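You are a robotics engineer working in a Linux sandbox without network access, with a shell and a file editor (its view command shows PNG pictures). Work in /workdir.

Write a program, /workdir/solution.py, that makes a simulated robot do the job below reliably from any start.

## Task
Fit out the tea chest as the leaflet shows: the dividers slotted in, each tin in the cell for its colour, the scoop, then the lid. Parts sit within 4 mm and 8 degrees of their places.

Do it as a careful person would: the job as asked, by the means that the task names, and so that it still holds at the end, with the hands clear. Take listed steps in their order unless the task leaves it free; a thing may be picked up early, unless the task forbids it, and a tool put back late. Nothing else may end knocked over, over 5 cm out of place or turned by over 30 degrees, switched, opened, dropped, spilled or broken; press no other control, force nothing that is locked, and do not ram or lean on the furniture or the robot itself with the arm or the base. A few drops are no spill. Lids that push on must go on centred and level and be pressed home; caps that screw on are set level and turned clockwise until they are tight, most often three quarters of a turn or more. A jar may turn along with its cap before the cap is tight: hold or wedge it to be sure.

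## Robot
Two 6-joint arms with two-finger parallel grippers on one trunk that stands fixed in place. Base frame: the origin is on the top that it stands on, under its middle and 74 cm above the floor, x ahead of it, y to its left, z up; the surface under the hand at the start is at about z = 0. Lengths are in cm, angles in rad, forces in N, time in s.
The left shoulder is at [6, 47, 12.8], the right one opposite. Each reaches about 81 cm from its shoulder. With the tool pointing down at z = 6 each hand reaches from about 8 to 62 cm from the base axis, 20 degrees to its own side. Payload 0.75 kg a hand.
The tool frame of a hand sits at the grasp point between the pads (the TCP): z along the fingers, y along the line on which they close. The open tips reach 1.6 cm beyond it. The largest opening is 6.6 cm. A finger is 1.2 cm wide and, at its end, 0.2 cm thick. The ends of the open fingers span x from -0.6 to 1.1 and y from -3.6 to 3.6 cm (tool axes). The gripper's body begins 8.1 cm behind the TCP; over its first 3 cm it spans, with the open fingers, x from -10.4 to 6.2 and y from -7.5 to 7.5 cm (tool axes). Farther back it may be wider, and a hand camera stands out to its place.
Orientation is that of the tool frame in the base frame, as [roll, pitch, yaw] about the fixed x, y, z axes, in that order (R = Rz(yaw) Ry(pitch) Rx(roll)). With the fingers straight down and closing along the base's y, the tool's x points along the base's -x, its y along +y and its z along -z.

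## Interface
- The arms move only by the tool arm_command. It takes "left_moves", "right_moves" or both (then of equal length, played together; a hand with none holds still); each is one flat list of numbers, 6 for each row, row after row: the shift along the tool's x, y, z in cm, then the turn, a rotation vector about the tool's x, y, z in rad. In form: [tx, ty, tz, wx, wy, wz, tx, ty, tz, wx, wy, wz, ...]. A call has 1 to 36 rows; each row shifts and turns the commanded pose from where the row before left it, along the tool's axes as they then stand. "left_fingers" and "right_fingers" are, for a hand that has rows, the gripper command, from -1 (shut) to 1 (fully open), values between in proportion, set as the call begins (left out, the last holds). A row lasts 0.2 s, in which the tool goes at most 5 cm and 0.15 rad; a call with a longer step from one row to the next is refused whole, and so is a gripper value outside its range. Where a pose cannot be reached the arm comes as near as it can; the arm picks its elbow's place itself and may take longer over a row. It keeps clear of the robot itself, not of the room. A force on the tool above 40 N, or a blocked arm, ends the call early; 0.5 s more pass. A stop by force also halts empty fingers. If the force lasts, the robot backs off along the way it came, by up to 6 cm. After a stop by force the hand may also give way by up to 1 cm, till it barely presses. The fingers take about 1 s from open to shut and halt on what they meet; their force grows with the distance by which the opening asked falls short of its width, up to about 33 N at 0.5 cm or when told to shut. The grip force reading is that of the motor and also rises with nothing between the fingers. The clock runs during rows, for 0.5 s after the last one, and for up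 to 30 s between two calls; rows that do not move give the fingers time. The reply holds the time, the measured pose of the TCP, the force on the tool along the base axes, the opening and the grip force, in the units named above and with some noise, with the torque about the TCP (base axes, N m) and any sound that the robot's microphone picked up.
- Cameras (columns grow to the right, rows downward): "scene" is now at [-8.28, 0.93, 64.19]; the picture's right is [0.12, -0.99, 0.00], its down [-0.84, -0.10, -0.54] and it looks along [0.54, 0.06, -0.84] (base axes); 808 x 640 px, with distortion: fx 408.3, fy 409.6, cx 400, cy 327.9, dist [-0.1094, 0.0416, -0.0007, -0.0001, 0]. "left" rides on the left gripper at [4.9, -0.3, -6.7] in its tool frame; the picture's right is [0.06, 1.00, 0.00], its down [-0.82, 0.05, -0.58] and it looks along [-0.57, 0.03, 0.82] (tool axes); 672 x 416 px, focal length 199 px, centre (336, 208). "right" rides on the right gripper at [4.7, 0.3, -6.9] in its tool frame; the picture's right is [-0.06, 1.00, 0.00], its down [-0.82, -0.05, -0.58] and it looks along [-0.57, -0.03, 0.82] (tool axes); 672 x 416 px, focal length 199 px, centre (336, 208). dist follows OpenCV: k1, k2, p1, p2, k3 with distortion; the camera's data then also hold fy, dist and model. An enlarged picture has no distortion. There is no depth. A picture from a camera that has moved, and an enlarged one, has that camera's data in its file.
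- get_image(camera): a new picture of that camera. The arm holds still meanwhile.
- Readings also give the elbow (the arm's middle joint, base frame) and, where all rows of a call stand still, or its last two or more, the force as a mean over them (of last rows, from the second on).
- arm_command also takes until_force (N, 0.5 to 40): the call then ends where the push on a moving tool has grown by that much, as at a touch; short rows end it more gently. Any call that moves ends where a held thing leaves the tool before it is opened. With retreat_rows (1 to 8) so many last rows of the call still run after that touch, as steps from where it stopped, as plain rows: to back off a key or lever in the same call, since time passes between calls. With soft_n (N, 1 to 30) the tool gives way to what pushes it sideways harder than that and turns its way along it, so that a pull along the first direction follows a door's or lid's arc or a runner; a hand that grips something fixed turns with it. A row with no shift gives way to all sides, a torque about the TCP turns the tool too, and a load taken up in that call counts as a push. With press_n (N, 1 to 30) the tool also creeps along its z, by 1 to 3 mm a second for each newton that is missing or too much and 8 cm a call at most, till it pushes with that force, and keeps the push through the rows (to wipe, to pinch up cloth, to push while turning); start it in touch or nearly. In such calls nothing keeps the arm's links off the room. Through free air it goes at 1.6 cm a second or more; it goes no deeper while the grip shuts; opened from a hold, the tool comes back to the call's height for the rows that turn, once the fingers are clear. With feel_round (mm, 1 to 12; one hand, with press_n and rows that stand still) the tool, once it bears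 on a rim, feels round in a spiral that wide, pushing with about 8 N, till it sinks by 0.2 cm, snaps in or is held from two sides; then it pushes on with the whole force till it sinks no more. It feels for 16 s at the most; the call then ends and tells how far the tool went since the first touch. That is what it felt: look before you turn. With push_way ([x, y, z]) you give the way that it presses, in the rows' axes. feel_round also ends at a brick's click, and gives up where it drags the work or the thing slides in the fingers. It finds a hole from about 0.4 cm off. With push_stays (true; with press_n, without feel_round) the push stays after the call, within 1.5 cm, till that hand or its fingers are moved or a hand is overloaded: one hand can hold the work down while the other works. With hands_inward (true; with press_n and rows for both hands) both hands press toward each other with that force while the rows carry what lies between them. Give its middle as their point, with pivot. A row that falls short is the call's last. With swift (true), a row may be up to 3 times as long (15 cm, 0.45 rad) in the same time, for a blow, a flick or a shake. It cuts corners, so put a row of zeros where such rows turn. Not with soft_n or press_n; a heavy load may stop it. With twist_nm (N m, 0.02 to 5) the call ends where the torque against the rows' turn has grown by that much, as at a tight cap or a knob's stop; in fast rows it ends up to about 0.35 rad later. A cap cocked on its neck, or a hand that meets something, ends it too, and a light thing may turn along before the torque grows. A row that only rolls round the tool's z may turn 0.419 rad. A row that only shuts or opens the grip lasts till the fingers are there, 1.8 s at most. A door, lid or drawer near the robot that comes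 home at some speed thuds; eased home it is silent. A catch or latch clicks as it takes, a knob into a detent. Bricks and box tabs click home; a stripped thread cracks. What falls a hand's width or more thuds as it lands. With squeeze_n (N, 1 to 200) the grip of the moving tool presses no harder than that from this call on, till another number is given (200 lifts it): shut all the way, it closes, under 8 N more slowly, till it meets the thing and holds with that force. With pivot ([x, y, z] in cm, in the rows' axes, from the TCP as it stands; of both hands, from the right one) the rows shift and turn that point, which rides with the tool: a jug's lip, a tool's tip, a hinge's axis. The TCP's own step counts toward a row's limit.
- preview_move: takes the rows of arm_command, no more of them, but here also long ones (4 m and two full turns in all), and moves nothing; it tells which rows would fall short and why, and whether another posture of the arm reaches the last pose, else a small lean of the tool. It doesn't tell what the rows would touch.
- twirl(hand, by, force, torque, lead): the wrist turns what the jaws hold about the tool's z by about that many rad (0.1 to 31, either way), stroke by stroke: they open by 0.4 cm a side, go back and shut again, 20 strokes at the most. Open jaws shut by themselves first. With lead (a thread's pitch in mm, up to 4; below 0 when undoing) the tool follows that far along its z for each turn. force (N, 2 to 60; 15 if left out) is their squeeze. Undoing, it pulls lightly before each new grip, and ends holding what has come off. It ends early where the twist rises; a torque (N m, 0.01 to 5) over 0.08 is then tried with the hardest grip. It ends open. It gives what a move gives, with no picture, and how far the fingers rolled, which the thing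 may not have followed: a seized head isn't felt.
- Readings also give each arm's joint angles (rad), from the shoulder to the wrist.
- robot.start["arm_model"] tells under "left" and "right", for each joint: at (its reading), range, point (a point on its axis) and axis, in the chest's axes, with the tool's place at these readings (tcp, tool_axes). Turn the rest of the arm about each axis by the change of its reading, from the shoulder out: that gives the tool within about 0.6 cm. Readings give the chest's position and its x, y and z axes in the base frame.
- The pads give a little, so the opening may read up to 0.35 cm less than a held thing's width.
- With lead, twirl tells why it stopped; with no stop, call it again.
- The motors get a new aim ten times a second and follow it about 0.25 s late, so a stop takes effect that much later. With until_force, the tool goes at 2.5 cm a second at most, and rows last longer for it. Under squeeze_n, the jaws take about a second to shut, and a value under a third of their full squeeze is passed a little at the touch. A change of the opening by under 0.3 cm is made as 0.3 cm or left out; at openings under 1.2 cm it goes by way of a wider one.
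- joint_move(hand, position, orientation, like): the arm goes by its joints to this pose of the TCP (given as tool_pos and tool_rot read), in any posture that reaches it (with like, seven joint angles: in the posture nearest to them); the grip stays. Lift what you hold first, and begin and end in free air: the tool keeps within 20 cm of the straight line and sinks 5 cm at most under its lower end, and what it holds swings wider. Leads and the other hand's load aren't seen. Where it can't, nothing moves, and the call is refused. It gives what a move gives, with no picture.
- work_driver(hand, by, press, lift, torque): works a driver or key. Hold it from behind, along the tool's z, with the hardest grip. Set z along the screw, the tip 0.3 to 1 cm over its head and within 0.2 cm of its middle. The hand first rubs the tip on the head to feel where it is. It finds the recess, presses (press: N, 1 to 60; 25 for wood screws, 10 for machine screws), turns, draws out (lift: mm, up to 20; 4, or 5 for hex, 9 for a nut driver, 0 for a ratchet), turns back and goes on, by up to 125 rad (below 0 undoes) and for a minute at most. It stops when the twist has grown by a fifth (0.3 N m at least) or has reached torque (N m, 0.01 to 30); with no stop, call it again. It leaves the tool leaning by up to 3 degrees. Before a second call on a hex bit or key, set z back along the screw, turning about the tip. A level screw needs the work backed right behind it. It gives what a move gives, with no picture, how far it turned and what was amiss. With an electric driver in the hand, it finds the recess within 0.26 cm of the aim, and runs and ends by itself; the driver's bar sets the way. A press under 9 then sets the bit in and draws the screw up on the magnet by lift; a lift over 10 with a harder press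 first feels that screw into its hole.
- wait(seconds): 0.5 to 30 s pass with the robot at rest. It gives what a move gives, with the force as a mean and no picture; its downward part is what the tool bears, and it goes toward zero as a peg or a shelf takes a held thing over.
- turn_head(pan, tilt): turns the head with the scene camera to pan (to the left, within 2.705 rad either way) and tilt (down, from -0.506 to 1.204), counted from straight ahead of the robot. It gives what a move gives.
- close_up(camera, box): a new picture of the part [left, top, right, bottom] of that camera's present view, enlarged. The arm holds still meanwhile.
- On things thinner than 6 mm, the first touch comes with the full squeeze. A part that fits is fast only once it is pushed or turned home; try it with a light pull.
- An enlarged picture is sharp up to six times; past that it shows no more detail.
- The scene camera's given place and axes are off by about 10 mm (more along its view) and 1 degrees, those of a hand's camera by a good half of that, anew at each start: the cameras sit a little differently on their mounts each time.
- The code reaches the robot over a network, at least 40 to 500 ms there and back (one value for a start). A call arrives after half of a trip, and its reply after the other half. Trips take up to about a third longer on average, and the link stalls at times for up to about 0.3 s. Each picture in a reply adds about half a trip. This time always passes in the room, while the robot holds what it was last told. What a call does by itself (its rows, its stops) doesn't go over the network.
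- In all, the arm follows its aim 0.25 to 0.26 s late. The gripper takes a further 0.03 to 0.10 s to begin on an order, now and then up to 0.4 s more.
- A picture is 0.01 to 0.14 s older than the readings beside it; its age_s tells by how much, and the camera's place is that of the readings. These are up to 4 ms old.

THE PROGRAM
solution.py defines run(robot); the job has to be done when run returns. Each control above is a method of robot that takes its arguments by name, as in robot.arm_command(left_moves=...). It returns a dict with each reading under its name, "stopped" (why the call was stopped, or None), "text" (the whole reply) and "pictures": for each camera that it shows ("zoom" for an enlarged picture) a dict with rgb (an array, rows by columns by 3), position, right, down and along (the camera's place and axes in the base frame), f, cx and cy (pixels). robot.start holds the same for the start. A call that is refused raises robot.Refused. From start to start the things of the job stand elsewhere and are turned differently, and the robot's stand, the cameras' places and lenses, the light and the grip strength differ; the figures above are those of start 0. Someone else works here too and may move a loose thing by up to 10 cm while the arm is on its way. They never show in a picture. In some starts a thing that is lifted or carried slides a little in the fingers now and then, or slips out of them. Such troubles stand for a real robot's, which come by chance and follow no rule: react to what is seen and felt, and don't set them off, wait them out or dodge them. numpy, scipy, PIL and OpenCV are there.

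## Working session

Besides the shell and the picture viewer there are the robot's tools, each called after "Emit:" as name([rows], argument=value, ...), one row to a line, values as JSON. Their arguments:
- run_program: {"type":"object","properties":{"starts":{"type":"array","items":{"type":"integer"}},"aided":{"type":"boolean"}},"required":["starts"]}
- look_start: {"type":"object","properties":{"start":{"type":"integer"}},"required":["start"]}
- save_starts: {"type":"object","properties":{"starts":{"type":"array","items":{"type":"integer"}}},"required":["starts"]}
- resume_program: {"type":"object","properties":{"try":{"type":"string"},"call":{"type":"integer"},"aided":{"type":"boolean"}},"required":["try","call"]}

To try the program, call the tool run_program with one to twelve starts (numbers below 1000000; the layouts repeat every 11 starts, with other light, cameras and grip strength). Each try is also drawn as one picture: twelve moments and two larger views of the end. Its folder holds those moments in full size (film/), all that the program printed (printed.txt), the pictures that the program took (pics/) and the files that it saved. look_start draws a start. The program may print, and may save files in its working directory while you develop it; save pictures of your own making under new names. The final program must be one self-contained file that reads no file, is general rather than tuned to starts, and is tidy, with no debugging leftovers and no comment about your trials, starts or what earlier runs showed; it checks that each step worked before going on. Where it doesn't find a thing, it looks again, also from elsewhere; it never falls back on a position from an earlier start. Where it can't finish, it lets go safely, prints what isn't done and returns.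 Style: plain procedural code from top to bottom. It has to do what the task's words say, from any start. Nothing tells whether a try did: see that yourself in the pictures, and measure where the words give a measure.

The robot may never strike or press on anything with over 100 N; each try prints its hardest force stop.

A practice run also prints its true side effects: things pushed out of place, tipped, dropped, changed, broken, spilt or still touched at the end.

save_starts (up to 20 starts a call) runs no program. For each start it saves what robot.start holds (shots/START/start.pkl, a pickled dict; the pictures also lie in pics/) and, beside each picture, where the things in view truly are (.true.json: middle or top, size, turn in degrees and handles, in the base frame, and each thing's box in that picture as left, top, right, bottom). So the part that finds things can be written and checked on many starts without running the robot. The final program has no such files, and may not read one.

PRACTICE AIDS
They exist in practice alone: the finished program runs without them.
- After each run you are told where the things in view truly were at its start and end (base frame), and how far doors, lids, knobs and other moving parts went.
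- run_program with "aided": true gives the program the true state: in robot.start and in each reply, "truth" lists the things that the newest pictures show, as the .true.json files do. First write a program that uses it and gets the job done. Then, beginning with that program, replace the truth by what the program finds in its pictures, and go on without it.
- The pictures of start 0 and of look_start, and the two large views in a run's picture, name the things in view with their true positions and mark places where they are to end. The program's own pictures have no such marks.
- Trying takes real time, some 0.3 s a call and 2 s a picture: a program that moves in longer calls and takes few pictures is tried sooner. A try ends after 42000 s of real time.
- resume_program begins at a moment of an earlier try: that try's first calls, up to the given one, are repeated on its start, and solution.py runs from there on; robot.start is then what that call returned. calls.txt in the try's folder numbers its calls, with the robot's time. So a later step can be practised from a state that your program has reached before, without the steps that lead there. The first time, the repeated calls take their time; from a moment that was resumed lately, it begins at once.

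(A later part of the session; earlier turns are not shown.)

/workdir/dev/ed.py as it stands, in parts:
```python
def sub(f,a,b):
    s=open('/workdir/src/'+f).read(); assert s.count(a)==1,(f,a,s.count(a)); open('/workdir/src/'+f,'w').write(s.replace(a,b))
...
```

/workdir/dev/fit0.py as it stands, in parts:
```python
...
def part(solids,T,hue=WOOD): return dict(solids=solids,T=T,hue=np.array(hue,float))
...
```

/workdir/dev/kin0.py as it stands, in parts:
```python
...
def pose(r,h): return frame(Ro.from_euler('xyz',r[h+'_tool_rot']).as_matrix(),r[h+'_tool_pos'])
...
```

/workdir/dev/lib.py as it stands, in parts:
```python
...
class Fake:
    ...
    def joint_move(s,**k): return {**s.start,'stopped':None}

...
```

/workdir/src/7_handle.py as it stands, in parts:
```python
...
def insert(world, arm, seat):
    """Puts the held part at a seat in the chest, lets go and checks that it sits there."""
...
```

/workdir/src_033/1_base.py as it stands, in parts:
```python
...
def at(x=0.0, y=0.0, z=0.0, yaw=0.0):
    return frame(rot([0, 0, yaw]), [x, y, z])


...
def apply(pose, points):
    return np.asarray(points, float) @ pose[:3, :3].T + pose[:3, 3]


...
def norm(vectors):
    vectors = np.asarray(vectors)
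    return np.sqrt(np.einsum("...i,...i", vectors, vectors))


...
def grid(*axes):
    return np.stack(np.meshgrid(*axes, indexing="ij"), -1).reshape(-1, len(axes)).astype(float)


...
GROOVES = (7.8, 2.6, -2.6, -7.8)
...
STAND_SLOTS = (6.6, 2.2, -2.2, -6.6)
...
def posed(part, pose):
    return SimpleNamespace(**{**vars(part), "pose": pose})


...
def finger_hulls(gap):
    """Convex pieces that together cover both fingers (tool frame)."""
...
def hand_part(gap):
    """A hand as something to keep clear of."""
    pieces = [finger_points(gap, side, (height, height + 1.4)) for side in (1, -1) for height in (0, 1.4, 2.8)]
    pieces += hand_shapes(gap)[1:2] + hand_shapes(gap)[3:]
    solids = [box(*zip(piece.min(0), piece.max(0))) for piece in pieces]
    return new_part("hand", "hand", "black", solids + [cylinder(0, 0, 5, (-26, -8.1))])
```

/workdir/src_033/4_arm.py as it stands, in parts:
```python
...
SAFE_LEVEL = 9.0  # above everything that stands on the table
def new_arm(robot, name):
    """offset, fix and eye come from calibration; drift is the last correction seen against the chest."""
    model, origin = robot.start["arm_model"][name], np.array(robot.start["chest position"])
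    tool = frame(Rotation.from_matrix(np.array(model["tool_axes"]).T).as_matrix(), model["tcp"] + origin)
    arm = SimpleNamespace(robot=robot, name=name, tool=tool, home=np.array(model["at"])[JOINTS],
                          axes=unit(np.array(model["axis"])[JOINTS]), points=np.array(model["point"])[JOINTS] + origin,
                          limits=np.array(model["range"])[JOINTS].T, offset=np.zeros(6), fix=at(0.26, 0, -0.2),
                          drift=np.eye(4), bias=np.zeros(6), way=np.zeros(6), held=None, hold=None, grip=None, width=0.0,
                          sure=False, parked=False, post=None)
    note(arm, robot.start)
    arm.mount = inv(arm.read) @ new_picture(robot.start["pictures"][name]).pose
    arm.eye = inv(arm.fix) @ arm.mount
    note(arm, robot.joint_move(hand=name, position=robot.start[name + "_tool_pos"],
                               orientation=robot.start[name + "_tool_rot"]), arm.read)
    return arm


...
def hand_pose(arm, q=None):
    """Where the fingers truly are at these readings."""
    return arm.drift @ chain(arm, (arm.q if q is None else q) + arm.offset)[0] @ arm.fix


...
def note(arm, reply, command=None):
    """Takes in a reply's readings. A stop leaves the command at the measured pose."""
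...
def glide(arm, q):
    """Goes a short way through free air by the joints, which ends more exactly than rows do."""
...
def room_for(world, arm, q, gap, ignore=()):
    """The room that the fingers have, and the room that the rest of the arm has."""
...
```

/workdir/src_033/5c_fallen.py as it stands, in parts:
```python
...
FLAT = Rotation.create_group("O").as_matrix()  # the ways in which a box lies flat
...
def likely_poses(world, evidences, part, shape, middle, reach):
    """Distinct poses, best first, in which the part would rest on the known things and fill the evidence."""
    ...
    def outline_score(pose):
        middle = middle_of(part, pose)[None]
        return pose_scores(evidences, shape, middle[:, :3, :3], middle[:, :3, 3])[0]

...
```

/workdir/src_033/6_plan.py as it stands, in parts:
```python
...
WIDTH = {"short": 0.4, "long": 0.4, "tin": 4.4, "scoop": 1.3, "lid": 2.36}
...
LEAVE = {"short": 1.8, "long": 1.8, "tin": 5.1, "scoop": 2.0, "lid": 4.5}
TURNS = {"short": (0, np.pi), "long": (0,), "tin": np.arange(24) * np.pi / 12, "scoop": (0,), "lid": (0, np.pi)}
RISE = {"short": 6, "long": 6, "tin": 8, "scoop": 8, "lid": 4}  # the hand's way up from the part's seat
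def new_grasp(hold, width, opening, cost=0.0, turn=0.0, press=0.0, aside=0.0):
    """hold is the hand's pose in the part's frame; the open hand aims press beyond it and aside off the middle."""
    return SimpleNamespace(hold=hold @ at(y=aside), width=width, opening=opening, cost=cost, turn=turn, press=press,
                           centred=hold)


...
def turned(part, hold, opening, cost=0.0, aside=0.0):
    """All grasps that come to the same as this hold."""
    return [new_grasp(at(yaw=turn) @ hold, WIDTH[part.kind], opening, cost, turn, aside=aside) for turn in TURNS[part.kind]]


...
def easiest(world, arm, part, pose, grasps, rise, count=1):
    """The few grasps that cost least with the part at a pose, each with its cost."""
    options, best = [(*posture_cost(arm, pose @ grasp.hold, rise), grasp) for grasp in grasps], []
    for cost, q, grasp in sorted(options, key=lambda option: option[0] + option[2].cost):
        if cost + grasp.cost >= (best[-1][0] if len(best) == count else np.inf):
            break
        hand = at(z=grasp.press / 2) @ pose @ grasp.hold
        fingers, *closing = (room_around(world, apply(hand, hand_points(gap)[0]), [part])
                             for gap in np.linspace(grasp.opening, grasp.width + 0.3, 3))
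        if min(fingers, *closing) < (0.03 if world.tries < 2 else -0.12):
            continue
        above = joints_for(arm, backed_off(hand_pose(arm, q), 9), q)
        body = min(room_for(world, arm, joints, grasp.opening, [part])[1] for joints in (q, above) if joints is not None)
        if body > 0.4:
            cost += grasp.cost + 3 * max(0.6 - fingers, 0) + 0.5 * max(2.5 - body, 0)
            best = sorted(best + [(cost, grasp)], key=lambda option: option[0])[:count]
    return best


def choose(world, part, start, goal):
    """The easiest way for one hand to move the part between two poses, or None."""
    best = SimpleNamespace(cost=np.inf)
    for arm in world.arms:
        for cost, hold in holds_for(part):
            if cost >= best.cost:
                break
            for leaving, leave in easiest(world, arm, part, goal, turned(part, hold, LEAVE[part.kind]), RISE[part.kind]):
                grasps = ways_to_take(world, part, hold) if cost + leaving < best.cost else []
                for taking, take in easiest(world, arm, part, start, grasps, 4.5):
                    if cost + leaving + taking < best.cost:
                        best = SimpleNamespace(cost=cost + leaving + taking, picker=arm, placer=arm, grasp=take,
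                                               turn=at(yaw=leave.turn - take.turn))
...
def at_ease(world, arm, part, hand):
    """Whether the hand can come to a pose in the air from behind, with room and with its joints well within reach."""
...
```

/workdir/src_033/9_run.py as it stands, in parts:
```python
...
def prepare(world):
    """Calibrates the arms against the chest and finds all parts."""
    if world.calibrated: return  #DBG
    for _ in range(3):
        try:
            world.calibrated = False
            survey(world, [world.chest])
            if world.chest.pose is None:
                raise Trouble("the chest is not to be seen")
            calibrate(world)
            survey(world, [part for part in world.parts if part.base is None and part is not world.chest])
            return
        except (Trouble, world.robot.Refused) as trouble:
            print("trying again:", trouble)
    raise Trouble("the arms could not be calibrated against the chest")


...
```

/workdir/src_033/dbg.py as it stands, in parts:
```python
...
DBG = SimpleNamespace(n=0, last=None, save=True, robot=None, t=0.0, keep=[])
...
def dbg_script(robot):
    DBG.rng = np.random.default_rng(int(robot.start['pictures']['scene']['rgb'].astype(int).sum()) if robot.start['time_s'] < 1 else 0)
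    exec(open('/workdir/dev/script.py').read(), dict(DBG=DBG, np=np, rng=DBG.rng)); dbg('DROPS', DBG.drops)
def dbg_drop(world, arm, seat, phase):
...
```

```bash
cd /workdir && awk 'length>120{print FNR": "length": "$0}' solution.py
```

```text
220: 124:     body = [grid((-3.5, 3.5), (-8, 8), (-8, -12)), grid((-11, 0), (-4, 4), (-8, -18)), grid((0, 6.4), (-2, 2), (-5.3, -11))]
508: 124:     outside = np.vstack([grid((0,), (-23.5, 23.5), np.linspace(1, 29, 10)), grid((0,), np.linspace(-20, 20, 10), (-2, 33))])
585: 121:                           drift=np.eye(4), bias=np.zeros(6), way=np.zeros(6), held=None, hold=None, grip=None, width=0.0,
703: 122:         reply = arm.robot.joint_move(hand=arm.name, position=pose[:3, 3].tolist(), like=np.insert(command, 2, 0).tolist(),
773: 124:                       grid((-3.5, 3.5), (-7.5, -3, 3, 7.5), (-8.1, -12)), grid((-10.4, -7), (-3.5, 3.5), (-8.1, -13, -18))])
826: 121:     world = SimpleNamespace(parts=world.parts, fixtures=world.fixtures + [posed(hand_part(other.gap), hand_pose(other))])
958: 121:                 corners = np.vstack([apply(at(*middle, yaw), (corners - middle) * [0.75, 0.75, 1]) for yaw in (0, 0.79)])
1175: 126:     seats = {"short": [(world.chest, at(0, y, FLOOR)) for y in GROOVES] + [(world.stand, at(0, y, 1.2)) for y in STAND_SLOTS],
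1217: 121:         shadow = (change[..., 0] < 0) & (norm(change[..., 1:]) < 0.05 - 0.25 * change[..., 0]) & (part.colour != "black")
1283: 123:     turns = np.vstack([Rotation.from_rotvec(rng.uniform(0, 7, (4000, 1)) * [0, 0, 1]).as_matrix() @ rng.choice(FLAT, 4000),
1392: 124:             results.append(((quality + 0.1 * settled - sunk) * max(outline_score(pose), 0.03) ** 0.5, quality - sunk, pose))
1404: 123:     guesses = likely_poses(world, evidences, part, shape, [30, 2, 0], [33, 62, 12] if part.kind == "tin" else [27, 50, 12])
1477: 124:     return [new_grasp(at(yaw=turn) @ hold, WIDTH[part.kind], opening, cost, turn, aside=aside) for turn in TURNS[part.kind]]
1543: 121:         body = min(room_for(world, arm, joints, grasp.opening, [part])[1] for joints in (q, above) if joints is not None)
1557: 121:             for leaving, leave in easiest(world, arm, part, goal, turned(part, hold, LEAVE[part.kind]), RISE[part.kind]):
1588: 132:         if corners[:, 2].min() > SAFE_LEVEL and all(at_ease(world, arm, part, pose @ hold) for arm, hold in zip(world.arms, holds)):
1603: 124:             for leaving, leave in easiest(world, placer, part, goal, turned(part, hold, LEAVE[part.kind]), RISE[part.kind]):
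1608: 123:                             pairs.append(SimpleNamespace(cost=cost + leaving + picking + (angle - 1.7) ** 2, picker=picker,
1633: 127:     picks = [(cost, arm, grasp) for arm in world.arms for cost, grasp in easiest(world, arm, part, part.pose, rescues, 4.5, 4)]
1649: 134:             options += [(cost + 0.1 * reach, spot) for arm in world.arms for cost, _ in easiest(world, arm, part, spot, rescues, 4.5)]
1653: 129:     touches = [(cost, arm, grasp) for arm in world.arms for cost, grasp in easiest(world, arm, part, part.pose, touches, 4.5, 4)]
1737: 124:     """Measures the chest, or another anchor, with the two far cameras and the hand against it; gives all three pictures."""
1952: 125:         if attempt and (np.abs(np.c_[error[:, :2], error[:, 2] - error[:, 2].mean()]) < slack * (0.8 + 0.2 * attempt)).all():
```

```bash
cd /workdir && cat > /tmp/e.py <<'EOF'
import sys; sys.path.insert(0,'/workdir/dev')
from ed import *
sub('1_base.py','''    body = [grid((-3.5, 3.5), (-8, 8), (-8, -12)), grid((-11, 0), (-4, 4), (-8, -18)), grid((0, 6.4), (-2, 2), (-5.3, -11))]
    return finger_hulls(gap) + body
''','''    return finger_hulls(gap) + [grid((-3.5, 3.5), (-8, 8), (-8, -12)), grid((-11, 0), (-4, 4), (-8, -18)),
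                                grid((0, 6.4), (-2, 2), (-5.3, -11))]
''')
sub('3_search.py','''    outside = np.vstack([grid((0,), (-23.5, 23.5), np.linspace(1, 29, 10)), grid((0,), np.linspace(-20, 20, 10), (-2, 33))])
''','''    outside = np.vstack([grid((0,), (-23.5, 23.5), np.linspace(1, 29, 10)),
                         grid((0,), np.linspace(-20, 20, 10), (-2, 33))])
''')
sub('4_arm.py','''bias=np.zeros(6), way=np.zeros(6), held=None, hold=None, grip=None, width=0.0,
                          sure=False, parked=False, post=None)''','''bias=np.zeros(6), way=np.zeros(6), held=None, hold=None, grip=None,
                          width=0.0, sure=False, parked=False, post=None)''')
sub('4_arm.py','''    try:
        reply = arm.robot.joint_move(hand=arm.name, position=pose[:3, 3].tolist(), like=np.insert(command, 2, 0).tolist(),
                                     orientation=Rotation.from_matrix(pose[:3, :3]).as_euler("xyz").tolist())
''','''    angles = Rotation.from_matrix(pose[:3, :3]).as_euler("xyz")
    try:
        reply = arm.robot.joint_move(hand=arm.name, position=pose[:3, 3].tolist(), orientation=angles.tolist(),
                                     like=np.insert(command, 2, 0).tolist())
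''')
sub('4_arm.py','''grid((-3.5, 3.5), (-7.5, -3, 3, 7.5), (-8.1, -12)), grid((-10.4, -7)''','''grid((-3.5, 3.5), (-7.5, -3, 3, 7.5), (-8.1, -12)),
                      grid((-10.4, -7)''')
sub('4_arm.py','''    world = SimpleNamespace(parts=world.parts, fixtures=world.fixtures + [posed(hand_part(other.gap), hand_pose(other))])
''','''    other_hand = posed(hand_part(other.gap), hand_pose(other))
    world = SimpleNamespace(parts=world.parts, fixtures=world.fixtures + [other_hand])
''')
sub('5_survey.py','''                corners = np.vstack([apply(at(*middle, yaw), (corners - middle) * [0.75, 0.75, 1]) for yaw in (0, 0.79)])
''','''                square = (corners - middle) * [0.75, 0.75, 1]
                corners = np.vstack([apply(at(*middle, yaw), square) for yaw in (0, 0.79)])
''')
sub('5c_fallen.py','''for y in GROOVES] + [(world.stand, at(0, y, 1.2)) for y in STAND_SLOTS],''','''for y in GROOVES]
             + [(world.stand, at(0, y, 1.2)) for y in STAND_SLOTS],''')
sub('5c_fallen.py','''        shadow = (change[..., 0] < 0) & (norm(change[..., 1:]) < 0.05 - 0.25 * change[..., 0]) & (part.colour != "black")
''','''        shadow = (change[..., 0] < 0) & (norm(change[..., 1:]) < 0.05 - 0.25 * change[..., 0])
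        shadow &= part.colour != "black"
''')
sub('5c_fallen.py','''    turns = np.vstack([Rotation.from_rotvec(rng.uniform(0, 7, (4000, 1)) * [0, 0, 1]).as_matrix() @ rng.choice(FLAT, 4000),
                       Rotation.from_quat(rng.normal(size=(4000, 4))).as_matrix()])
''','''    yaws = Rotation.from_rotvec(rng.uniform(0, 7, (4000, 1)) * [0, 0, 1]).as_matrix()
    turns = np.vstack([yaws @ rng.choice(FLAT, 4000), Rotation.from_quat(rng.normal(size=(4000, 4))).as_matrix()])
''')
sub('5c_fallen.py','''            results.append(((quality + 0.1 * settled - sunk) * max(outline_score(pose), 0.03) ** 0.5, quality - sunk, pose))
''','''            merit = (quality + 0.1 * settled - sunk) * max(outline_score(pose), 0.03) ** 0.5
            results.append((merit, quality - sunk, pose))
''')
sub('5c_fallen.py','''    guesses = likely_poses(world, evidences, part, shape, [30, 2, 0], [33, 62, 12] if part.kind == "tin" else [27, 50, 12])
    guesses = guesses[:6] + [base''','''    reach = [33, 62, 12] if part.kind == "tin" else [27, 50, 12]
    guesses = likely_poses(world, evidences, part, shape, [30, 2, 0], reach)[:6]
    guesses += [base''')
sub('6_plan.py','''    return [new_grasp(at(yaw=turn) @ hold, WIDTH[part.kind], opening, cost, turn, aside=aside) for turn in TURNS[part.kind]]
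''','''    return [new_grasp(at(yaw=turn) @ hold, WIDTH[part.kind], opening, cost, turn, aside=aside)
            for turn in TURNS[part.kind]]
''')
sub('6_plan.py','''        body = min(room_for(world, arm, joints, grasp.opening, [part])[1] for joints in (q, above) if joints is not None)
''','''        body = min(room_for(world, arm, one, grasp.opening, [part])[1] for one in (q, above) if one is not None)
''')
sub('6_plan.py','''    return best


def choose(world''','''    return best


def ways_to_leave(world, arm, part, hold, goal):
    """The easiest grasp, if there is any, with which this hold can be let go at the goal, with its cost."""
    return easiest(world, arm, part, goal, turned(part, hold, LEAVE[part.kind]), RISE[part.kind])


def best_picks(world, part, pose, grasps):
    """Cost, arm and grasp of the best few ways to take the part at a pose, easiest first."""
    picks = [(cost, arm, grasp) for arm in world.arms for cost, grasp in easiest(world, arm, part, pose, grasps, 4.5, 4)]
    return sorted(picks, key=lambda option: option[0])


def choose(world''')
sub('6_plan.py','''    picks = [(cost, arm, grasp) for arm in world.arms for cost, grasp in easiest(world, arm, part, pose, grasps, 4.5, 4)]
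''','''    picks = [(cost, arm, grasp) for arm in world.arms
             for cost, grasp in easiest(world, arm, part, pose, grasps, 4.5, 4)]
''')
sub('6_plan.py','''in easiest(world, arm, part, goal, turned(part, hold, LEAVE[part.kind]), RISE[part.kind]):''','''in ways_to_leave(world, arm, part, hold, goal):''')
sub('6_plan.py','''in easiest(world, placer, part, goal, turned(part, hold, LEAVE[part.kind]), RISE[part.kind]):''','''in ways_to_leave(world, placer, part, hold, goal):''')
sub('6_plan.py','''        if corners[:, 2].min() > SAFE_LEVEL and all(at_ease(world, arm, part, pose @ hold) for arm, hold in zip(world.arms, holds)):
''','''        reached = (at_ease(world, arm, part, pose @ hold) for arm, hold in zip(world.arms, holds))
        if corners[:, 2].min() > SAFE_LEVEL and all(reached):
''')
sub('6_plan.py','''                            pairs.append(SimpleNamespace(cost=cost + leaving + picking + (angle - 1.7) ** 2, picker=picker,
                                                         placer=placer, grasp=grasp, take=take,
''','''                            pairs.append(SimpleNamespace(cost=cost + leaving + picking + (angle - 1.7) ** 2,
                                                         picker=picker, placer=placer, grasp=grasp, take=take,
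''')
sub('6_plan.py','''    picks = [(cost, arm, grasp) for arm in world.arms for cost, grasp in easiest(world, arm, part, part.pose, rescues, 4.5, 4)]
    for cost, arm, grasp in sorted(picks, key=lambda option: option[0]):
''','''    for cost, arm, grasp in best_picks(world, part, part.pose, rescues):
''')
sub('6_plan.py','''            options += [(cost + 0.1 * reach, spot) for arm in world.arms for cost, _ in easiest(world, arm, part, spot, rescues, 4.5)]
''','''            options += [(cost + 0.1 * reach, spot) for arm in world.arms
                        for cost, _ in easiest(world, arm, part, spot, rescues, 4.5)]
''')
sub('6_plan.py','''    touches = [(cost, arm, grasp) for arm in world.arms for cost, grasp in easiest(world, arm, part, part.pose, touches, 4.5, 4)]
    for _, spot in sorted(options, key=lambda option: option[0]):
        for cost, arm, grasp in sorted(touches, key=lambda option: option[0]):
''','''    touches = best_picks(world, part, part.pose, touches)
    for _, spot in sorted(options, key=lambda option: option[0]):
        for cost, arm, grasp in touches:
''')
sub('7_handle.py','''"""Measures the chest, or another anchor, with the two far cameras and the hand against it; gives all three pictures."""''','''"""Measures the chest, or another anchor, with the two far cameras and the hand against it; gives the pictures."""''')
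sub('7_handle.py','''        if attempt and (np.abs(np.c_[error[:, :2], error[:, 2] - error[:, 2].mean()]) < slack * (0.8 + 0.2 * attempt)).all():
''','''        error[:, 2] -= error[:, 2].mean()
        if attempt and (np.abs(error) < slack * (0.8 + 0.2 * attempt)).all():
''')
EOF
python3 /tmp/e.py; python3 build.py final; awk 'length>120{print FNR": "length": "$0}' solution.py; python3 dev/lint.py; grep -n "#" solution.py | grep -v -- "# ------" | cut -c1-150; grep -n "open(\|pickle\|truth" solution.py
```

```text
2194 lines
unused local candidates score
80:# Colours are brightness, red less green and blue less green, as logarithms, against the table's.
87:# Places in the chest, as on the leaflet: x to its back, y to its left, z up from its underside.
423:    about = twist(change_of(about))  # exactly rigid, or rounding errors would grow from fit to fit
572:FRICTION = np.array([0.0045, 0.0045, 0.0093, 0.0035, 0.0028, 0.005])  # how far each joint trails its command
573:BACK_OFF = np.array([0.015, 0.02, 0.025, 0.02, 0.02, 0.025])  # enough to reverse each joint for certain
575:WALL_Y = -60.0  # the wall beside the right arm
576:SAFE_LEVEL = 9.0  # above everything that stands on the table
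1103:# Views of the chest for calibration: ahead of it, to the arm's side, height, turn inward and lean.
1172:FLAT = Rotation.create_group("O").as_matrix()  # the ways in which a box lies flat
1173:# Turns about a part's middle that leave its outline much the same.
1293:        # Several cameras tell the height by themselves, and a wedged part rests on nothing.
1384:    pivot = at(z=1.425) if part.kind == "lid" else middle_of(part, at())  # the lid's is that of its frame
1457:# For each kind of part: its width between the fingers, their opening to take it and to let it go,
1458:# and the turns about its upright that leave it the same.
1463:RISE = {"short": 6, "long": 6, "tin": 8, "scoop": 8, "lid": 4}  # the hand's way up from the part's seat
1729:# Heights of a part's underside over the chest's: where it hangs free of all else, where it is lined
1730:# up, and the stages of its way down.
1734:# How far beyond each stage the hand aims, and by how much the part may stay short of it.
1736:# How exactly each corner is lined up, along the chest's axes.
1739:# How far a part may be from its last measured place in the fingers, and how far if it has slid (tool axes).
1852:    if part.kind in ("short", "long") and 0.9 < pose[2, 2] < 0.9998:  # it jams unless it comes upright
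```

```bash
cd /workdir && cat > /tmp/e.py <<'EOF'
import sys; sys.path.insert(0,'/workdir/dev')
from ed import *
sub('4_arm.py','''    note(arm, robot.joint_move(hand=name, position=robot.start[name + "_tool_pos"],
                               orientation=robot.start[name + "_tool_rot"]), arm.read)
''','')
sub('9_run.py','''    if world.calibrated: return  #DBG
''','''    if world.calibrated: return  #DBG
    for arm in world.arms:
        glide(arm, arm.q)  # rows count from the commanded pose, which is not known till then
''')
EOF
python3 /tmp/e.py; python3 build.py final; python3 dev/lint.py; tail -32 solution.py; cp solution.py final_034.py; rm -rf src_034; cp -r src src_034
```

```text
2194 lines
unused local candidates score
            if q is not None and room_for(world, arm, q, OPEN)[1] > 1:
                set_down(world, arm, spot)
                break
    park(world, world.arms)


def run(robot):
    world = new_world(robot)
    steps = [(part, at(0, y, FLOOR)) for part, y in zip(world.shorts, GROOVES)]
    steps.append((world.long, at(0, LONG_SEAT, FLOOR, np.pi / 2)))
    steps += [(tin, at(*CELLS[tin.colour], FLOOR)) for tin in world.tins]
    steps += [(world.scoop, at(0, SCOOP_SEAT, FLOOR)), (world.lid, at(0, 0, RIM))]
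    try:
        prepare(world)
        while steps:
            part, seat = steps[0]
            alike = sum(other.kind == part.kind for other, _ in steps[1:])
            if put(world, part, seat, alike > 0 and world.waiting is None):
                world.waiting = None if world.waiting is part else world.waiting
            else:
                world.waiting = part
                steps.insert(alike + 1, (part, seat))
            steps.pop(0)
        park(world, world.arms)
    except (Trouble, robot.Refused) as trouble:
        print("giving up:", trouble)
        print("not in place:", ", ".join(part.name for part, _ in steps) or "nothing")
        try:
            back_away(world)
            give_up(world)
        except (Trouble, robot.Refused) as trouble:
            print("the hands could not be cleared:", trouble)
```

Emit:
run_program(starts=[58,59,60,61,62,63,64,65,66,67,68], aided=false)

```text
start 58: the program ran to its end; ended at 725 s after 703 calls; force stops 0; side effects: none; picture: runs/034_start58/film.png
truly, at the start (base frame, cm): short divider middle [47.9, -24.7, 2.9], turned -31.0 degrees; short divider middle [45.7, -28.5, 2.9], turned -31.0 degrees; short divider middle [43.4, -32.2, 2.9], turned -31.0 degrees; short divider middle [41.1, -36.0, 2.9], turned -31.0 degrees; long divider middle [44.3, -2.5, 2.9], turned -110.0 degrees; black tea tin middle [41.0, 33.8, 3.1], turned -142.0 degrees; green tea tin middle [20.3, 33.1, 3.1], turned -126.0 degrees; red tea tin middle [28.6, 36.2, 3.1], turned 77.0 degrees; yellow tea tin middle [10.1, 19.6, 3.1], turned 44.0 degrees; blue tea tin middle [24.6, 15.2, 3.1], turned -36.0 degrees; white tea tin middle [35.2, 23.4, 3.1], turned -37.0 degrees; purple tea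 tin middle [36.9, 14.9, 3.1], turned 13.0 degrees; orange tea tin middle [10.3, 7.4, 3.1], turned 148.0 degrees; tea scoop middle [16.6, -9.4, 1.0], turned -152.0 degrees; chest lid middle [24.9, -38.5, 2.7], turned -73.0 degrees; tea chest middle [30.5, -5.0, 3.0], turned -90.0 degrees
truly, at the end (base frame, cm): short divider middle [30.6, -12.9, 2.7], turned 0.0 degrees; short divider middle [30.6, -7.6, 2.7], turned 0.0 degrees; short divider middle [30.6, -2.4, 2.7], turned 0.0 degrees; short divider middle [30.5, 2.7, 2.7], turned 0.0 degrees; long divider middle [30.6, -2.9, 2.7], turned -90.0 degrees; black tea tin middle [33.1, 5.4, 4.1], turned -171.0 degrees; green tea tin middle [33.3, 0.2, 4.1], turned -125.0 degrees; red tea tin middle [33.2, -5.1, 4.1], turned 58.0 degrees; yellow tea tin middle [33.0, -10.2, 4.1], turned 74.0 degrees; blue tea tin middle [28.0, 5.5, 4.1], turned -22.0 degrees; white tea tin middle [27.8, 0.2, 4.1], turned -37.0 degrees; purple tea tin middle [27.9, -4.9, 4.1], turned 12.0 degrees; orange tea tin middle [28.1, -10.0, 4.1], turned 57.0 degrees; tea scoop middle [30.5, -15.4, 2.0], turned -90.0 degrees; chest lid middle [30.5, -5.1, 7.7], turned -90.0 degrees; divider stand middle [44.6, -30.2, 1.2], turned -122.0 degrees

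start 59: the program ran to its end; ended at 1200 s after 822 calls; force stops 0; side effects: none; picture: runs/034_start59/film.png
truly, at the start (base frame, cm): short divider middle [44.5, -9.8, 2.9], turned 2.0 degrees; short divider middle [44.6, -14.2, 2.9], turned 2.0 degrees; short divider middle [44.8, -18.6, 2.9], turned 2.0 degrees; short divider middle [44.9, -23.0, 2.9], turned 2.0 degrees; long divider middle [45.2, 5.0, 2.9], turned -103.0 degrees; black tea tin middle [45.8, 48.1, 3.1], turned 53.0 degrees; green tea tin middle [42.2, 33.8, 3.1], turned 172.0 degrees; red tea tin middle [20.1, 29.6, 3.1], turned -162.0 degrees; yellow tea tin middle [10.5, 15.9, 3.1], turned -111.0 degrees; blue tea tin middle [25.3, 42.3, 3.1], turned -167.0 degrees; white tea tin middle [56.2, 40.6, 3.1], turned -136.0 degrees; purple tea tin middle [36.2, 56.2, 3.1], turned 127.0 degrees; orange tea tin middle [32.7, 34.3, 3.1], turned 109.0 degrees; tea scoop middle [43.9, -36.0, 1.0], turned -139.0 degrees; chest lid middle [26.2, -20.6, 2.7], turned -108.0 degrees; tea chest middle [30.5, 10.0, 3.0], turned -90.0 degrees
truly, at the end (base frame, cm): short divider middle [30.5, 17.9, 2.7], turned 0.0 degrees; short divider middle [30.5, 12.7, 2.7], turned 0.0 degrees; short divider middle [30.5, 7.4, 2.7], turned 0.0 degrees; short divider middle [30.5, 2.3, 2.7], turned 0.0 degrees; long divider middle [30.5, 12.2, 2.7], turned -90.0 degrees; black tea tin middle [33.2, 20.5, 4.1], turned 11.0 degrees; green tea tin middle [33.1, 15.2, 4.1], turned 143.0 degrees; red tea tin middle [33.3, 9.9, 4.1], turned -168.0 degrees; yellow tea tin middle [33.3, 4.9, 4.1], turned -64.0 degrees; blue tea tin middle [28.0, 20.4, 4.1], turned 175.0 degrees; white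 tea tin middle [28.0, 15.3, 4.1], turned 171.0 degrees; purple tea tin middle [28.0, 10.0, 4.1], turned 68.0 degrees; orange tea tin middle [27.9, 5.1, 4.1], turned 110.0 degrees; tea scoop middle [30.7, -0.3, 2.0], turned -91.0 degrees; chest lid middle [30.5, 10.0, 7.7], turned 90.0 degrees; lid middle [66.0, 62.0, 10.0], turned -78.0 degrees
trying again: stopped in row 6 (left hand): the held thing left the tool; the commanded pose is now the measured one
the blue tin has slipped out of the fingers

start 60: the program ran to its end; ended at 967 s after 809 calls; force stops 0; side effects: none; picture: runs/034_start60/film.png
truly, at the start (base frame, cm): short divider middle [41.4, -13.3, 2.9], turned 22.0 degrees; short divider middle [43.0, -17.4, 2.9], turned 22.0 degrees; short divider middle [44.7, -21.5, 2.9], turned 22.0 degrees; short divider middle [46.3, -25.5, 2.9], turned 22.0 degrees; long divider middle [44.5, 12.1, 2.9], turned -102.0 degrees; black tea tin middle [28.9, 51.0, 3.1], turned 69.0 degrees; green tea tin middle [52.2, 41.2, 3.1], turned 28.0 degrees; red tea tin middle [45.9, 29.5, 3.1], turned 122.0 degrees; yellow tea tin middle [38.2, 29.8, 3.1], turned -77.0 degrees; blue tea tin middle [11.2, 15.7, 3.1], turned -139.0 degrees; white tea tin middle [29.3, 35.9, 3.1], turned -55.0 degrees; purple tea tin middle [21.2, 50.0, 3.1], turned -98.0 degrees; orange tea tin middle [44.3, 41.7, 3.1], turned 83.0 degrees; tea scoop middle [43.6, -3.2, 1.0], turned -93.0 degrees; chest lid middle [19.7, -22.3, 2.7], turned 81.0 degrees; tea chest middle [30.5, 10.0, 3.0], turned -90.0 degrees
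truly, at the end (base frame, cm): short divider middle [30.5, 2.5, 2.7], turned 0.0 degrees; short divider middle [30.5, 7.7, 2.7], turned 0.0 degrees; short divider middle [30.5, 12.9, 2.7], turned 0.0 degrees; short divider middle [30.5, 18.1, 2.7], turned 0.0 degrees; long divider middle [30.5, 12.5, 2.7], turned -90.0 degrees; black tea tin middle [33.3, 20.7, 4.1], turned 10.0 degrees; green tea tin middle [33.2, 15.5, 4.1], turned -16.0 degrees; red tea tin middle [33.2, 10.2, 4.1], turned 106.0 degrees; yellow tea tin middle [33.2, 5.1, 4.1], turned -77.0 degrees; blue tea tin middle [28.0, 20.7, 4.1], turned -108.0 degrees; white tea tin middle [27.9, 15.4, 4.1], turned -71.0 degrees; purple tea tin middle [27.9, 10.3, 4.1], turned -158.0 degrees; orange tea tin middle [27.8, 5.2, 4.1], turned 67.0 degrees; tea scoop middle [30.5, 0.0, 2.0], turned -91.0 degrees; chest lid middle [30.5, 10.2, 7.7], turned -90.0 degrees; divider stand middle [43.9, -19.7, 1.2], turned -69.0 degrees

start 61: the program ran to its end; ended at 708 s after 679 calls; force stops 0; side effects: none; picture: runs/034_start61/film.png
truly, at the start (base frame, cm): short divider middle [43.7, -23.5, 2.9], turned 7.0 degrees; short divider middle [44.2, -27.9, 2.9], turned 7.0 degrees; short divider middle [44.7, -32.3, 2.9], turned 7.0 degrees; short divider middle [45.2, -36.7, 2.9], turned 7.0 degrees; long divider middle [46.0, 1.6, 2.9], turned -83.0 degrees; black tea tin middle [30.7, 35.8, 3.1], turned -98.0 degrees; green tea tin middle [20.3, 36.4, 3.1], turned -31.0 degrees; red tea tin middle [32.2, 25.3, 3.1], turned 126.0 degrees; yellow tea tin middle [58.5, 21.6, 3.1], turned 169.0 degrees; blue tea tin middle [43.4, 27.0, 3.1], turned 85.0 degrees; white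 tea tin middle [45.8, 19.0, 3.1], turned -131.0 degrees; purple tea tin middle [18.0, 8.8, 3.1], turned -180.0 degrees; orange tea tin middle [41.3, 45.5, 3.1], turned -65.0 degrees; tea scoop middle [45.2, -14.1, 1.0], turned -82.0 degrees; chest lid middle [22.6, -24.4, 2.7], turned 1.0 degrees; tea chest middle [30.5, 0.0, 3.0], turned -90.0 degrees
truly, at the end (base frame, cm): short divider middle [30.5, 7.7, 2.7], turned 0.0 degrees; short divider middle [30.5, 2.5, 2.7], turned 0.0 degrees; short divider middle [30.5, -2.7, 2.7], turned 0.0 degrees; short divider middle [30.6, -7.9, 2.7], turned 0.0 degrees; long divider middle [30.5, 2.1, 2.7], turned -90.0 degrees; black tea tin middle [33.2, 10.2, 4.1], turned -127.0 degrees; green tea tin middle [33.2, 5.1, 4.1], turned -47.0 degrees; red tea tin middle [33.3, -0.2, 4.1], turned 112.0 degrees; yellow tea tin middle [33.2, -5.4, 4.1], turned -160.0 degrees; blue tea tin middle [27.8, 10.3, 4.1], turned 69.0 degrees; white tea tin middle [28.0, 5.1, 4.1], turned -145.0 degrees; purple tea tin middle [27.9, -0.2, 4.1], turned -147.0 degrees; orange tea tin middle [28.1, -5.1, 4.1], turned -98.0 degrees; tea scoop middle [30.7, -10.4, 2.0], turned -91.0 degrees; chest lid middle [30.5, -0.1, 7.7], turned -90.0 degrees; divider stand middle [44.5, -30.4, 1.2], turned -84.0 degrees

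start 62: the program ran to its end; ended at 912 s after 784 calls; force stops 0; side effects: none; picture: runs/034_start62/film.png
truly, at the start (base frame, cm): short divider middle [45.4, -19.9, 2.9], turned -7.0 degrees; short divider middle [44.9, -24.2, 2.9], turned -7.0 degrees; short divider middle [44.3, -28.6, 2.9], turned -7.0 degrees; short divider middle [43.7, -32.9, 2.9], turned -7.0 degrees; long divider middle [46.4, 0.9, 2.9], turned -79.0 degrees; black tea tin middle [50.6, 31.5, 3.1], turned -126.0 degrees; green tea tin middle [13.2, 30.6, 3.1], turned 23.0 degrees; red tea tin middle [32.7, 21.6, 3.1], turned 5.0 degrees; yellow tea tin middle [17.0, -2.8, 3.1], turned 126.0 degrees; blue tea tin middle [38.9, 32.7, 3.1], turned 141.0 degrees; white tea tin middle [6.6, 10.7, 3.1], turned 36.0 degrees; purple tea tin middle [26.1, 23.2, 3.1], turned 170.0 degrees; orange tea tin middle [40.9, 43.9, 3.1], turned 119.0 degrees; tea scoop middle [44.4, -14.0, 1.0], turned -90.0 degrees; chest lid middle [25.7, -34.9, 2.7], turned -67.0 degrees; tea chest middle [30.5, 0.0, 3.0], turned -90.0 degrees
truly, at the end (base frame, cm): short divider middle [30.5, -7.8, 2.7], turned 0.0 degrees; short divider middle [30.5, -2.6, 2.7], turned 0.0 degrees; short divider middle [30.5, 2.6, 2.7], turned 0.0 degrees; short divider middle [30.5, 7.8, 2.7], turned 0.0 degrees; long divider middle [30.5, 2.2, 2.7], turned -90.0 degrees; black tea tin middle [33.1, 10.3, 4.1], turned -141.0 degrees; green tea tin middle [33.0, 5.2, 4.1], turned 35.0 degrees; red tea tin middle [33.2, 0.0, 4.1], turned 10.0 degrees; yellow tea tin middle [33.2, -5.2, 4.1], turned 85.0 degrees; blue tea tin middle [27.8, 10.5, 4.1], turned 125.0 degrees; white tea tin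 middle [27.9, 5.2, 4.1], turned 58.0 degrees; purple tea tin middle [27.8, 0.1, 4.1], turned 171.0 degrees; orange tea tin middle [27.9, -5.0, 4.1], turned 87.0 degrees; tea scoop middle [30.6, -10.2, 2.0], turned -89.0 degrees; chest lid middle [30.5, 0.0, 7.7], turned 90.0 degrees; divider stand middle [44.4, -26.9, 1.2], turned -100.0 degrees
trying again: stopped in row 5 (right hand): the held thing left the tool; the commanded pose is now the measured one
the lid has slipped out of the fingers

start 63: the program ran to its end; ended at 994 s after 890 calls; force stops 0; side effects: none; picture: runs/034_start63/film.png
truly, at the start (base frame, cm): short divider middle [42.5, -28.9, 2.9], turned -14.0 degrees; short divider middle [41.4, -33.2, 2.9], turned -14.0 degrees; short divider middle [40.4, -37.5, 2.9], turned -14.0 degrees; short divider middle [39.4, -41.7, 2.9], turned -14.0 degrees; long divider middle [42.4, -2.2, 2.9], turned -98.0 degrees; black tea tin middle [48.7, 24.3, 3.1], turned 62.0 degrees; green tea tin middle [26.5, 41.5, 3.1], turned -97.0 degrees; red tea tin middle [11.0, 7.0, 3.1], turned -66.0 degrees; yellow tea tin middle [35.5, 17.3, 3.1], turned 39.0 degrees; blue tea tin middle [6.2, 28.4, 3.1], turned -76.0 degrees; white tea tin middle [37.0, 27.9, 3.1], turned 166.0 degrees; purple tea tin middle [23.0, 19.2, 3.1], turned 75.0 degrees; orange tea tin middle [10.0, 21.1, 3.1], turned -175.0 degrees; tea scoop middle [38.0, -19.6, 1.0], turned -107.0 degrees; chest lid middle [17.9, -27.7, 2.7], turned -1.0 degrees; tea chest middle [25.5, -5.0, 3.0], turned -90.0 degrees
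truly, at the end (base frame, cm): short divider middle [25.6, -12.8, 2.7], turned 0.0 degrees; short divider middle [25.6, -7.6, 2.7], turned 0.0 degrees; short divider middle [25.6, -2.4, 2.7], turned 0.0 degrees; short divider middle [25.5, 2.8, 2.7], turned 0.0 degrees; long divider middle [25.5, -2.9, 2.7], turned -90.0 degrees; black tea tin middle [28.1, 5.5, 4.1], turned 32.0 degrees; green tea tin middle [28.3, 0.2, 4.1], turned -126.0 degrees; red tea tin middle [28.3, -5.0, 4.1], turned -36.0 degrees; yellow tea tin middle [28.0, -10.2, 4.1], turned 52.0 degrees; blue tea tin middle [23.0, 5.5, 4.1], turned -32.0 degrees; white tea tin middle [23.0, 0.2, 4.1], turned 151.0 degrees; purple tea tin middle [23.0, -4.9, 4.1], turned 90.0 degrees; orange tea tin middle [23.0, -10.0, 4.1], turned -134.0 degrees; tea scoop middle [25.7, -15.3, 2.0], turned -90.0 degrees; chest lid middle [25.6, -5.0, 7.7], turned 90.0 degrees; divider stand middle [40.7, -35.8, 1.2], turned -105.0 degrees

start 64: the program ran to its end; ended at 1010 s after 818 calls; force stops 0; side effects: none; picture: runs/034_start64/film.png
truly, at the start (base frame, cm): short divider middle [41.6, -22.6, 2.9], turned -1.0 degrees; short divider middle [41.5, -27.0, 2.9], turned -1.0 degrees; short divider middle [41.4, -31.4, 2.9], turned -1.0 degrees; short divider middle [41.4, -35.8, 2.9], turned -1.0 degrees; long divider middle [46.5, 2.8, 2.9], turned -65.0 degrees; black tea tin middle [35.2, 39.9, 3.1], turned 53.0 degrees; green tea tin middle [20.3, 26.2, 3.1], turned -113.0 degrees; red tea tin middle [42.8, 29.9, 3.1], turned -86.0 degrees; yellow tea tin middle [31.0, 31.7, 3.1], turned 136.0 degrees; blue tea tin middle [48.5, 17.3, 3.1], turned -178.0 degrees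; white tea tin middle [50.9, 25.1, 3.1], turned 23.0 degrees; purple tea tin middle [27.3, 47.8, 3.1], turned -48.0 degrees; orange tea tin middle [11.1, 31.4, 3.1], turned 126.0 degrees; tea scoop middle [45.8, -14.8, 1.0], turned -95.0 degrees; chest lid middle [17.7, -25.1, 2.7], turned 170.0 degrees; tea chest middle [30.5, 0.0, 3.0], turned -90.0 degrees
truly, at the end (base frame, cm): short divider middle [30.5, 7.7, 2.7], turned 0.0 degrees; short divider middle [30.5, 2.5, 2.7], turned 0.0 degrees; short divider middle [30.6, -2.6, 2.7], turned 0.0 degrees; short divider middle [30.6, -7.9, 2.7], turned 0.0 degrees; long divider middle [30.6, 2.1, 2.7], turned -90.0 degrees; black tea tin middle [33.2, 10.3, 4.1], turned 23.0 degrees; green tea tin middle [33.2, 5.2, 4.1], turned -98.0 degrees; red tea tin middle [33.2, -0.1, 4.1], turned -100.0 degrees; yellow tea tin middle [33.3, -5.3, 4.1], turned 137.0 degrees; blue tea tin middle [28.0, 10.4, 4.1], turned -177.0 degrees; white tea tin middle [27.8, 5.1, 4.1], turned 3.0 degrees; purple tea tin middle [27.9, 0.0, 4.1], turned -91.0 degrees; orange tea tin middle [28.2, -5.1, 4.1], turned 143.0 degrees; tea scoop middle [30.7, -10.2, 2.0], turned -90.0 degrees; chest lid middle [30.6, -0.1, 7.7], turned -90.0 degrees; divider stand middle [41.4, -29.8, 1.2], turned -93.0 degrees
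trying again: the white tin is not where it was
trying again: the white tin is not where it was
trying again: the white tin is not where it was
trying again: the white tin is not where it was
trying again: the white tin is not where it was

start 65: the program ran to its end; ended at 868 s after 727 calls; force stops 0; side effects: none; picture: runs/034_start65/film.png
truly, at the start (base frame, cm): short divider middle [44.0, -25.2, 2.9], turned -19.0 degrees; short divider middle [42.5, -29.4, 2.9], turned -19.0 degrees; short divider middle [41.1, -33.5, 2.9], turned -19.0 degrees; short divider middle [39.7, -37.7, 2.9], turned -19.0 degrees; long divider middle [46.0, 5.8, 2.9], turned -99.0 degrees; black tea tin middle [27.0, 21.1, 3.1], turned 26.0 degrees; green tea tin middle [23.1, 44.0, 3.1], turned -73.0 degrees; red tea tin middle [11.9, 4.3, 3.1], turned -117.0 degrees; yellow tea tin middle [40.3, 23.6, 3.1], turned -58.0 degrees; blue tea tin middle [50.5, 29.8, 3.1], turned -85.0 degrees; white tea tin middle [20.7, 32.8, 3.1], turned 88.0 degrees; purple tea tin middle [58.9, 30.1, 3.1], turned -150.0 degrees; orange tea tin middle [37.8, 40.3, 3.1], turned -60.0 degrees; tea scoop middle [45.4, -10.8, 1.0], turned -93.0 degrees; chest lid middle [18.7, -27.1, 2.7], turned 0.0 degrees; tea chest middle [30.5, 0.0, 3.0], turned -90.0 degrees
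truly, at the end (base frame, cm): short divider middle [30.5, 7.8, 2.7], turned 0.0 degrees; short divider middle [30.5, 2.6, 2.7], turned 0.0 degrees; short divider middle [30.5, -2.6, 2.7], turned 0.0 degrees; short divider middle [30.5, -7.9, 2.7], turned 0.0 degrees; long divider middle [30.5, 2.2, 2.7], turned -90.0 degrees; black tea tin middle [33.2, 10.3, 4.1], turned 26.0 degrees; green tea tin middle [33.1, 5.1, 4.1], turned -102.0 degrees; red tea tin middle [33.2, 0.0, 4.1], turned -102.0 degrees; yellow tea tin middle [33.1, -5.4, 4.1], turned -59.0 degrees; blue tea tin middle [28.1, 10.4, 4.1], turned -116.0 degrees; white tea tin middle [27.8, 5.2, 4.1], turned 89.0 degrees; purple tea tin middle [27.9, 0.0, 4.1], turned -180.0 degrees; orange tea tin middle [28.2, -5.0, 4.1], turned -79.0 degrees; tea scoop middle [30.6, -10.3, 2.0], turned -91.0 degrees; chest lid middle [30.5, 0.0, 7.7], turned 90.0 degrees; divider stand middle [41.8, -31.6, 1.2], turned -111.0 degrees

start 66: the program ran to its end; ended at 1008 s after 826 calls; force stops 0; side effects: none; picture: runs/034_start66/film.png
truly, at the start (base frame, cm): short divider middle [43.8, -10.9, 2.9], turned 2.0 degrees; short divider middle [43.9, -15.3, 2.9], turned 2.0 degrees; short divider middle [44.0, -19.7, 2.9], turned 2.0 degrees; short divider middle [44.1, -24.1, 2.9], turned 2.0 degrees; long divider middle [45.6, 12.5, 2.9], turned -79.0 degrees; black tea tin middle [36.9, 61.3, 3.1], turned -42.0 degrees; green tea tin middle [42.4, 38.8, 3.1], turned -24.0 degrees; red tea tin middle [43.7, 30.9, 3.1], turned 131.0 degrees; yellow tea tin middle [12.9, 28.2, 3.1], turned -177.0 degrees; blue tea tin middle [29.7, 34.0, 3.1], turned 61.0 degrees; white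 tea tin middle [54.8, 40.9, 3.1], turned -14.0 degrees; purple tea tin middle [39.2, 50.1, 3.1], turned -91.0 degrees; orange tea tin middle [29.4, 50.2, 3.1], turned 143.0 degrees; tea scoop middle [45.3, -4.8, 1.0], turned -103.0 degrees; chest lid middle [20.5, -22.6, 2.7], turned -122.0 degrees; tea chest middle [30.5, 10.0, 3.0], turned -90.0 degrees
truly, at the end (base frame, cm): short divider middle [30.5, 18.0, 2.7], turned 0.0 degrees; short divider middle [30.4, 12.8, 2.7], turned -1.0 degrees; short divider middle [30.4, 7.6, 2.7], turned 0.0 degrees; short divider middle [30.3, 2.4, 2.7], turned 0.0 degrees; long divider middle [30.4, 12.4, 2.7], turned -91.0 degrees; black tea tin middle [33.1, 20.6, 4.1], turned -102.0 degrees; green tea tin middle [33.1, 15.4, 4.1], turned -53.0 degrees; red tea tin middle [33.1, 10.2, 4.1], turned 102.0 degrees; yellow tea tin middle [33.1, 4.9, 4.1], turned -131.0 degrees; blue tea tin middle [27.9, 20.8, 4.1], turned 45.0 degrees; white tea tin middle [28.0, 15.5, 4.1], turned -43.0 degrees; purple tea tin middle [27.8, 10.2, 4.1], turned -135.0 degrees; orange tea tin middle [27.8, 5.2, 4.1], turned 112.0 degrees; tea scoop middle [30.4, -0.1, 2.0], turned -90.0 degrees; chest lid middle [30.4, 10.2, 7.7], turned 89.0 degrees; divider stand middle [44.0, -17.5, 1.2], turned -90.0 degrees
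trying again: the red tin is not where it was
trying again: stopped in row 8 (right hand): the held thing left the tool; the commanded pose is now the measured one
the lid has slipped out of the fingers

start 67: the program ran to its end; ended at 768 s after 706 calls; force stops 0; side effects: none; picture: runs/034_start67/film.png
truly, at the start (base frame, cm): short divider middle [43.9, -25.1, 2.9], turned 5.0 degrees; short divider middle [44.2, -29.5, 2.9], turned 5.0 degrees; short divider middle [44.6, -33.9, 2.9], turned 5.0 degrees; short divider middle [44.9, -38.3, 2.9], turned 5.0 degrees; long divider middle [43.9, -4.4, 2.9], turned -84.0 degrees; black tea tin middle [22.5, 29.0, 3.1], turned 178.0 degrees; green tea tin middle [52.5, 17.2, 3.1], turned -175.0 degrees; red tea tin middle [32.5, 22.8, 3.1], turned 126.0 degrees; yellow tea tin middle [16.2, -6.9, 3.1], turned 7.0 degrees; blue tea tin middle [49.4, 26.1, 3.1], turned -155.0 degrees; white tea tin middle [31.6, 40.7, 3.1], turned 4.0 degrees; purple tea tin middle [18.7, 12.5, 3.1], turned 138.0 degrees; orange tea tin middle [41.4, 15.0, 3.1], turned 81.0 degrees; tea scoop middle [44.4, -19.0, 1.0], turned -90.0 degrees; chest lid middle [21.7, -31.4, 2.7], turned 168.0 degrees; tea chest middle [30.5, -5.0, 3.0], turned -90.0 degrees
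truly, at the end (base frame, cm): short divider middle [30.6, 2.9, 2.7], turned 0.0 degrees; short divider middle [30.6, -2.3, 2.7], turned 0.0 degrees; short divider middle [30.6, -7.5, 2.7], turned 0.0 degrees; short divider middle [30.6, -12.7, 2.7], turned 0.0 degrees; long divider middle [30.6, -2.7, 2.7], turned -90.0 degrees; black tea tin middle [33.1, 5.5, 4.1], turned 177.0 degrees; green tea tin middle [33.4, 0.4, 4.1], turned -129.0 degrees; red tea tin middle [33.3, -4.8, 4.1], turned 126.0 degrees; yellow tea tin middle [33.4, -10.1, 4.1], turned -39.0 degrees; blue tea tin middle [27.9, 5.6, 4.1], turned -170.0 degrees; white tea tin middle [28.0, 0.4, 4.1], turned -26.0 degrees; purple tea tin middle [27.9, -4.9, 4.1], turned 169.0 degrees; orange tea tin middle [28.3, -9.8, 4.1], turned 99.0 degrees; tea scoop middle [30.7, -15.1, 2.0], turned -90.0 degrees; chest lid middle [30.6, -5.0, 7.7], turned -90.0 degrees; divider stand middle [44.4, -32.1, 1.2], turned -86.0 degrees

start 68: the program ran to its end; ended at 815 s after 701 calls; force stops 0; side effects: none; picture: runs/034_start68/film.png
truly, at the start (base frame, cm): short divider middle [43.9, -23.0, 2.9], turned 2.0 degrees; short divider middle [44.1, -27.4, 2.9], turned 2.0 degrees; short divider middle [44.3, -31.8, 2.9], turned 2.0 degrees; short divider middle [44.4, -36.2, 2.9], turned 2.0 degrees; long divider middle [40.7, 3.4, 2.9], turned -91.0 degrees; black tea tin middle [29.8, 28.9, 3.1], turned 162.0 degrees; green tea tin middle [9.2, 24.1, 3.1], turned 24.0 degrees; red tea tin middle [56.7, 31.1, 3.1], turned 34.0 degrees; yellow tea tin middle [30.0, 20.2, 3.1], turned -144.0 degrees; blue tea tin middle [16.3, 3.1, 3.1], turned -38.0 degrees; white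 tea tin middle [16.2, 14.8, 3.1], turned -43.0 degrees; purple tea tin middle [42.4, 27.9, 3.1], turned -16.0 degrees; orange tea tin middle [53.4, 41.2, 3.1], turned -69.0 degrees; tea scoop middle [43.9, -13.9, 1.0], turned -83.0 degrees; chest lid middle [24.1, -37.7, 2.7], turned 120.0 degrees; tea chest middle [30.5, 0.0, 3.0], turned -90.0 degrees
truly, at the end (base frame, cm): short divider middle [30.5, 7.8, 2.7], turned 0.0 degrees; short divider middle [30.5, 2.6, 2.7], turned 0.0 degrees; short divider middle [30.6, -2.6, 2.7], turned 0.0 degrees; short divider middle [30.6, -7.8, 2.7], turned 0.0 degrees; long divider middle [30.6, 2.2, 2.7], turned -90.0 degrees; black tea tin middle [33.1, 10.5, 4.1], turned 162.0 degrees; green tea tin middle [33.1, 5.1, 4.1], turned 54.0 degrees; red tea tin middle [33.1, 0.0, 4.1], turned 4.0 degrees; yellow tea tin middle [33.2, -5.0, 4.1], turned -131.0 degrees; blue tea tin middle [28.0, 10.4, 4.1], turned -9.0 degrees; white tea tin middle [27.9, 5.2, 4.1], turned -12.0 degrees; purple tea tin middle [27.9, 0.0, 4.1], turned -33.0 degrees; orange tea tin middle [28.1, -4.9, 4.1], turned -101.0 degrees; tea scoop middle [30.6, -10.3, 2.0], turned -90.0 degrees; chest lid middle [30.6, 0.0, 7.7], turned 90.0 degrees; divider stand middle [44.2, -29.7, 1.2], turned -89.0 degrees
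```

```bash
cd /workdir && ls runs/034_start64 runs/034_start64/film | head -40; ls runs/034_start64/pics | wc -l; head -c 600 runs/034_start64/calls.txt; python3 -c "
from PIL import Image
im=Image.open('runs/034_start64/film.png'); print(im.size); im.thumbnail((1300,1300)); im.save('/tmp/f.png')"
```

```text
runs/034_start64:
calls.txt
film
film.png
pics
printed.txt
solution.py

runs/034_start64/film:
00_0s.png
01_38s.png
02_80s.png
03_110s.png
04_167s.png
05_241s.png
06_334s.png
07_468s.png
08_645s.png
09_755s.png
10_884s.png
11_1010s.png
842
1 0.9 s joint_move
2 1.9 s joint_move
3 6.5 s arm_command
4 11.0 s arm_command
5 12.2 s turn_head
6 12.4 s close_up
7 12.8 s close_up
8 13.7 s close_up
9 19.4 s arm_command
10 19.6 s get_image
11 22.1 s arm_command
12 22.3 s get_image
13 25.7 s arm_command
14 25.9 s get_image
15 29.4 s arm_command
16 29.6 s get_image
17 32.6 s arm_command
18 32.9 s get_image
19 35.9 s arm_command
20 36.1 s get_image
21 38.1 s arm_command
22 38.3 s get_image
23 43.0 s arm_command
24 47.9 s arm_command
25 48.1 s get_image
26 50.5 s arm_command
27 50.7 s get_image
28 54.1 s arm_command
29 54.3 s get_image
30 57.8(1280, 1000)
```

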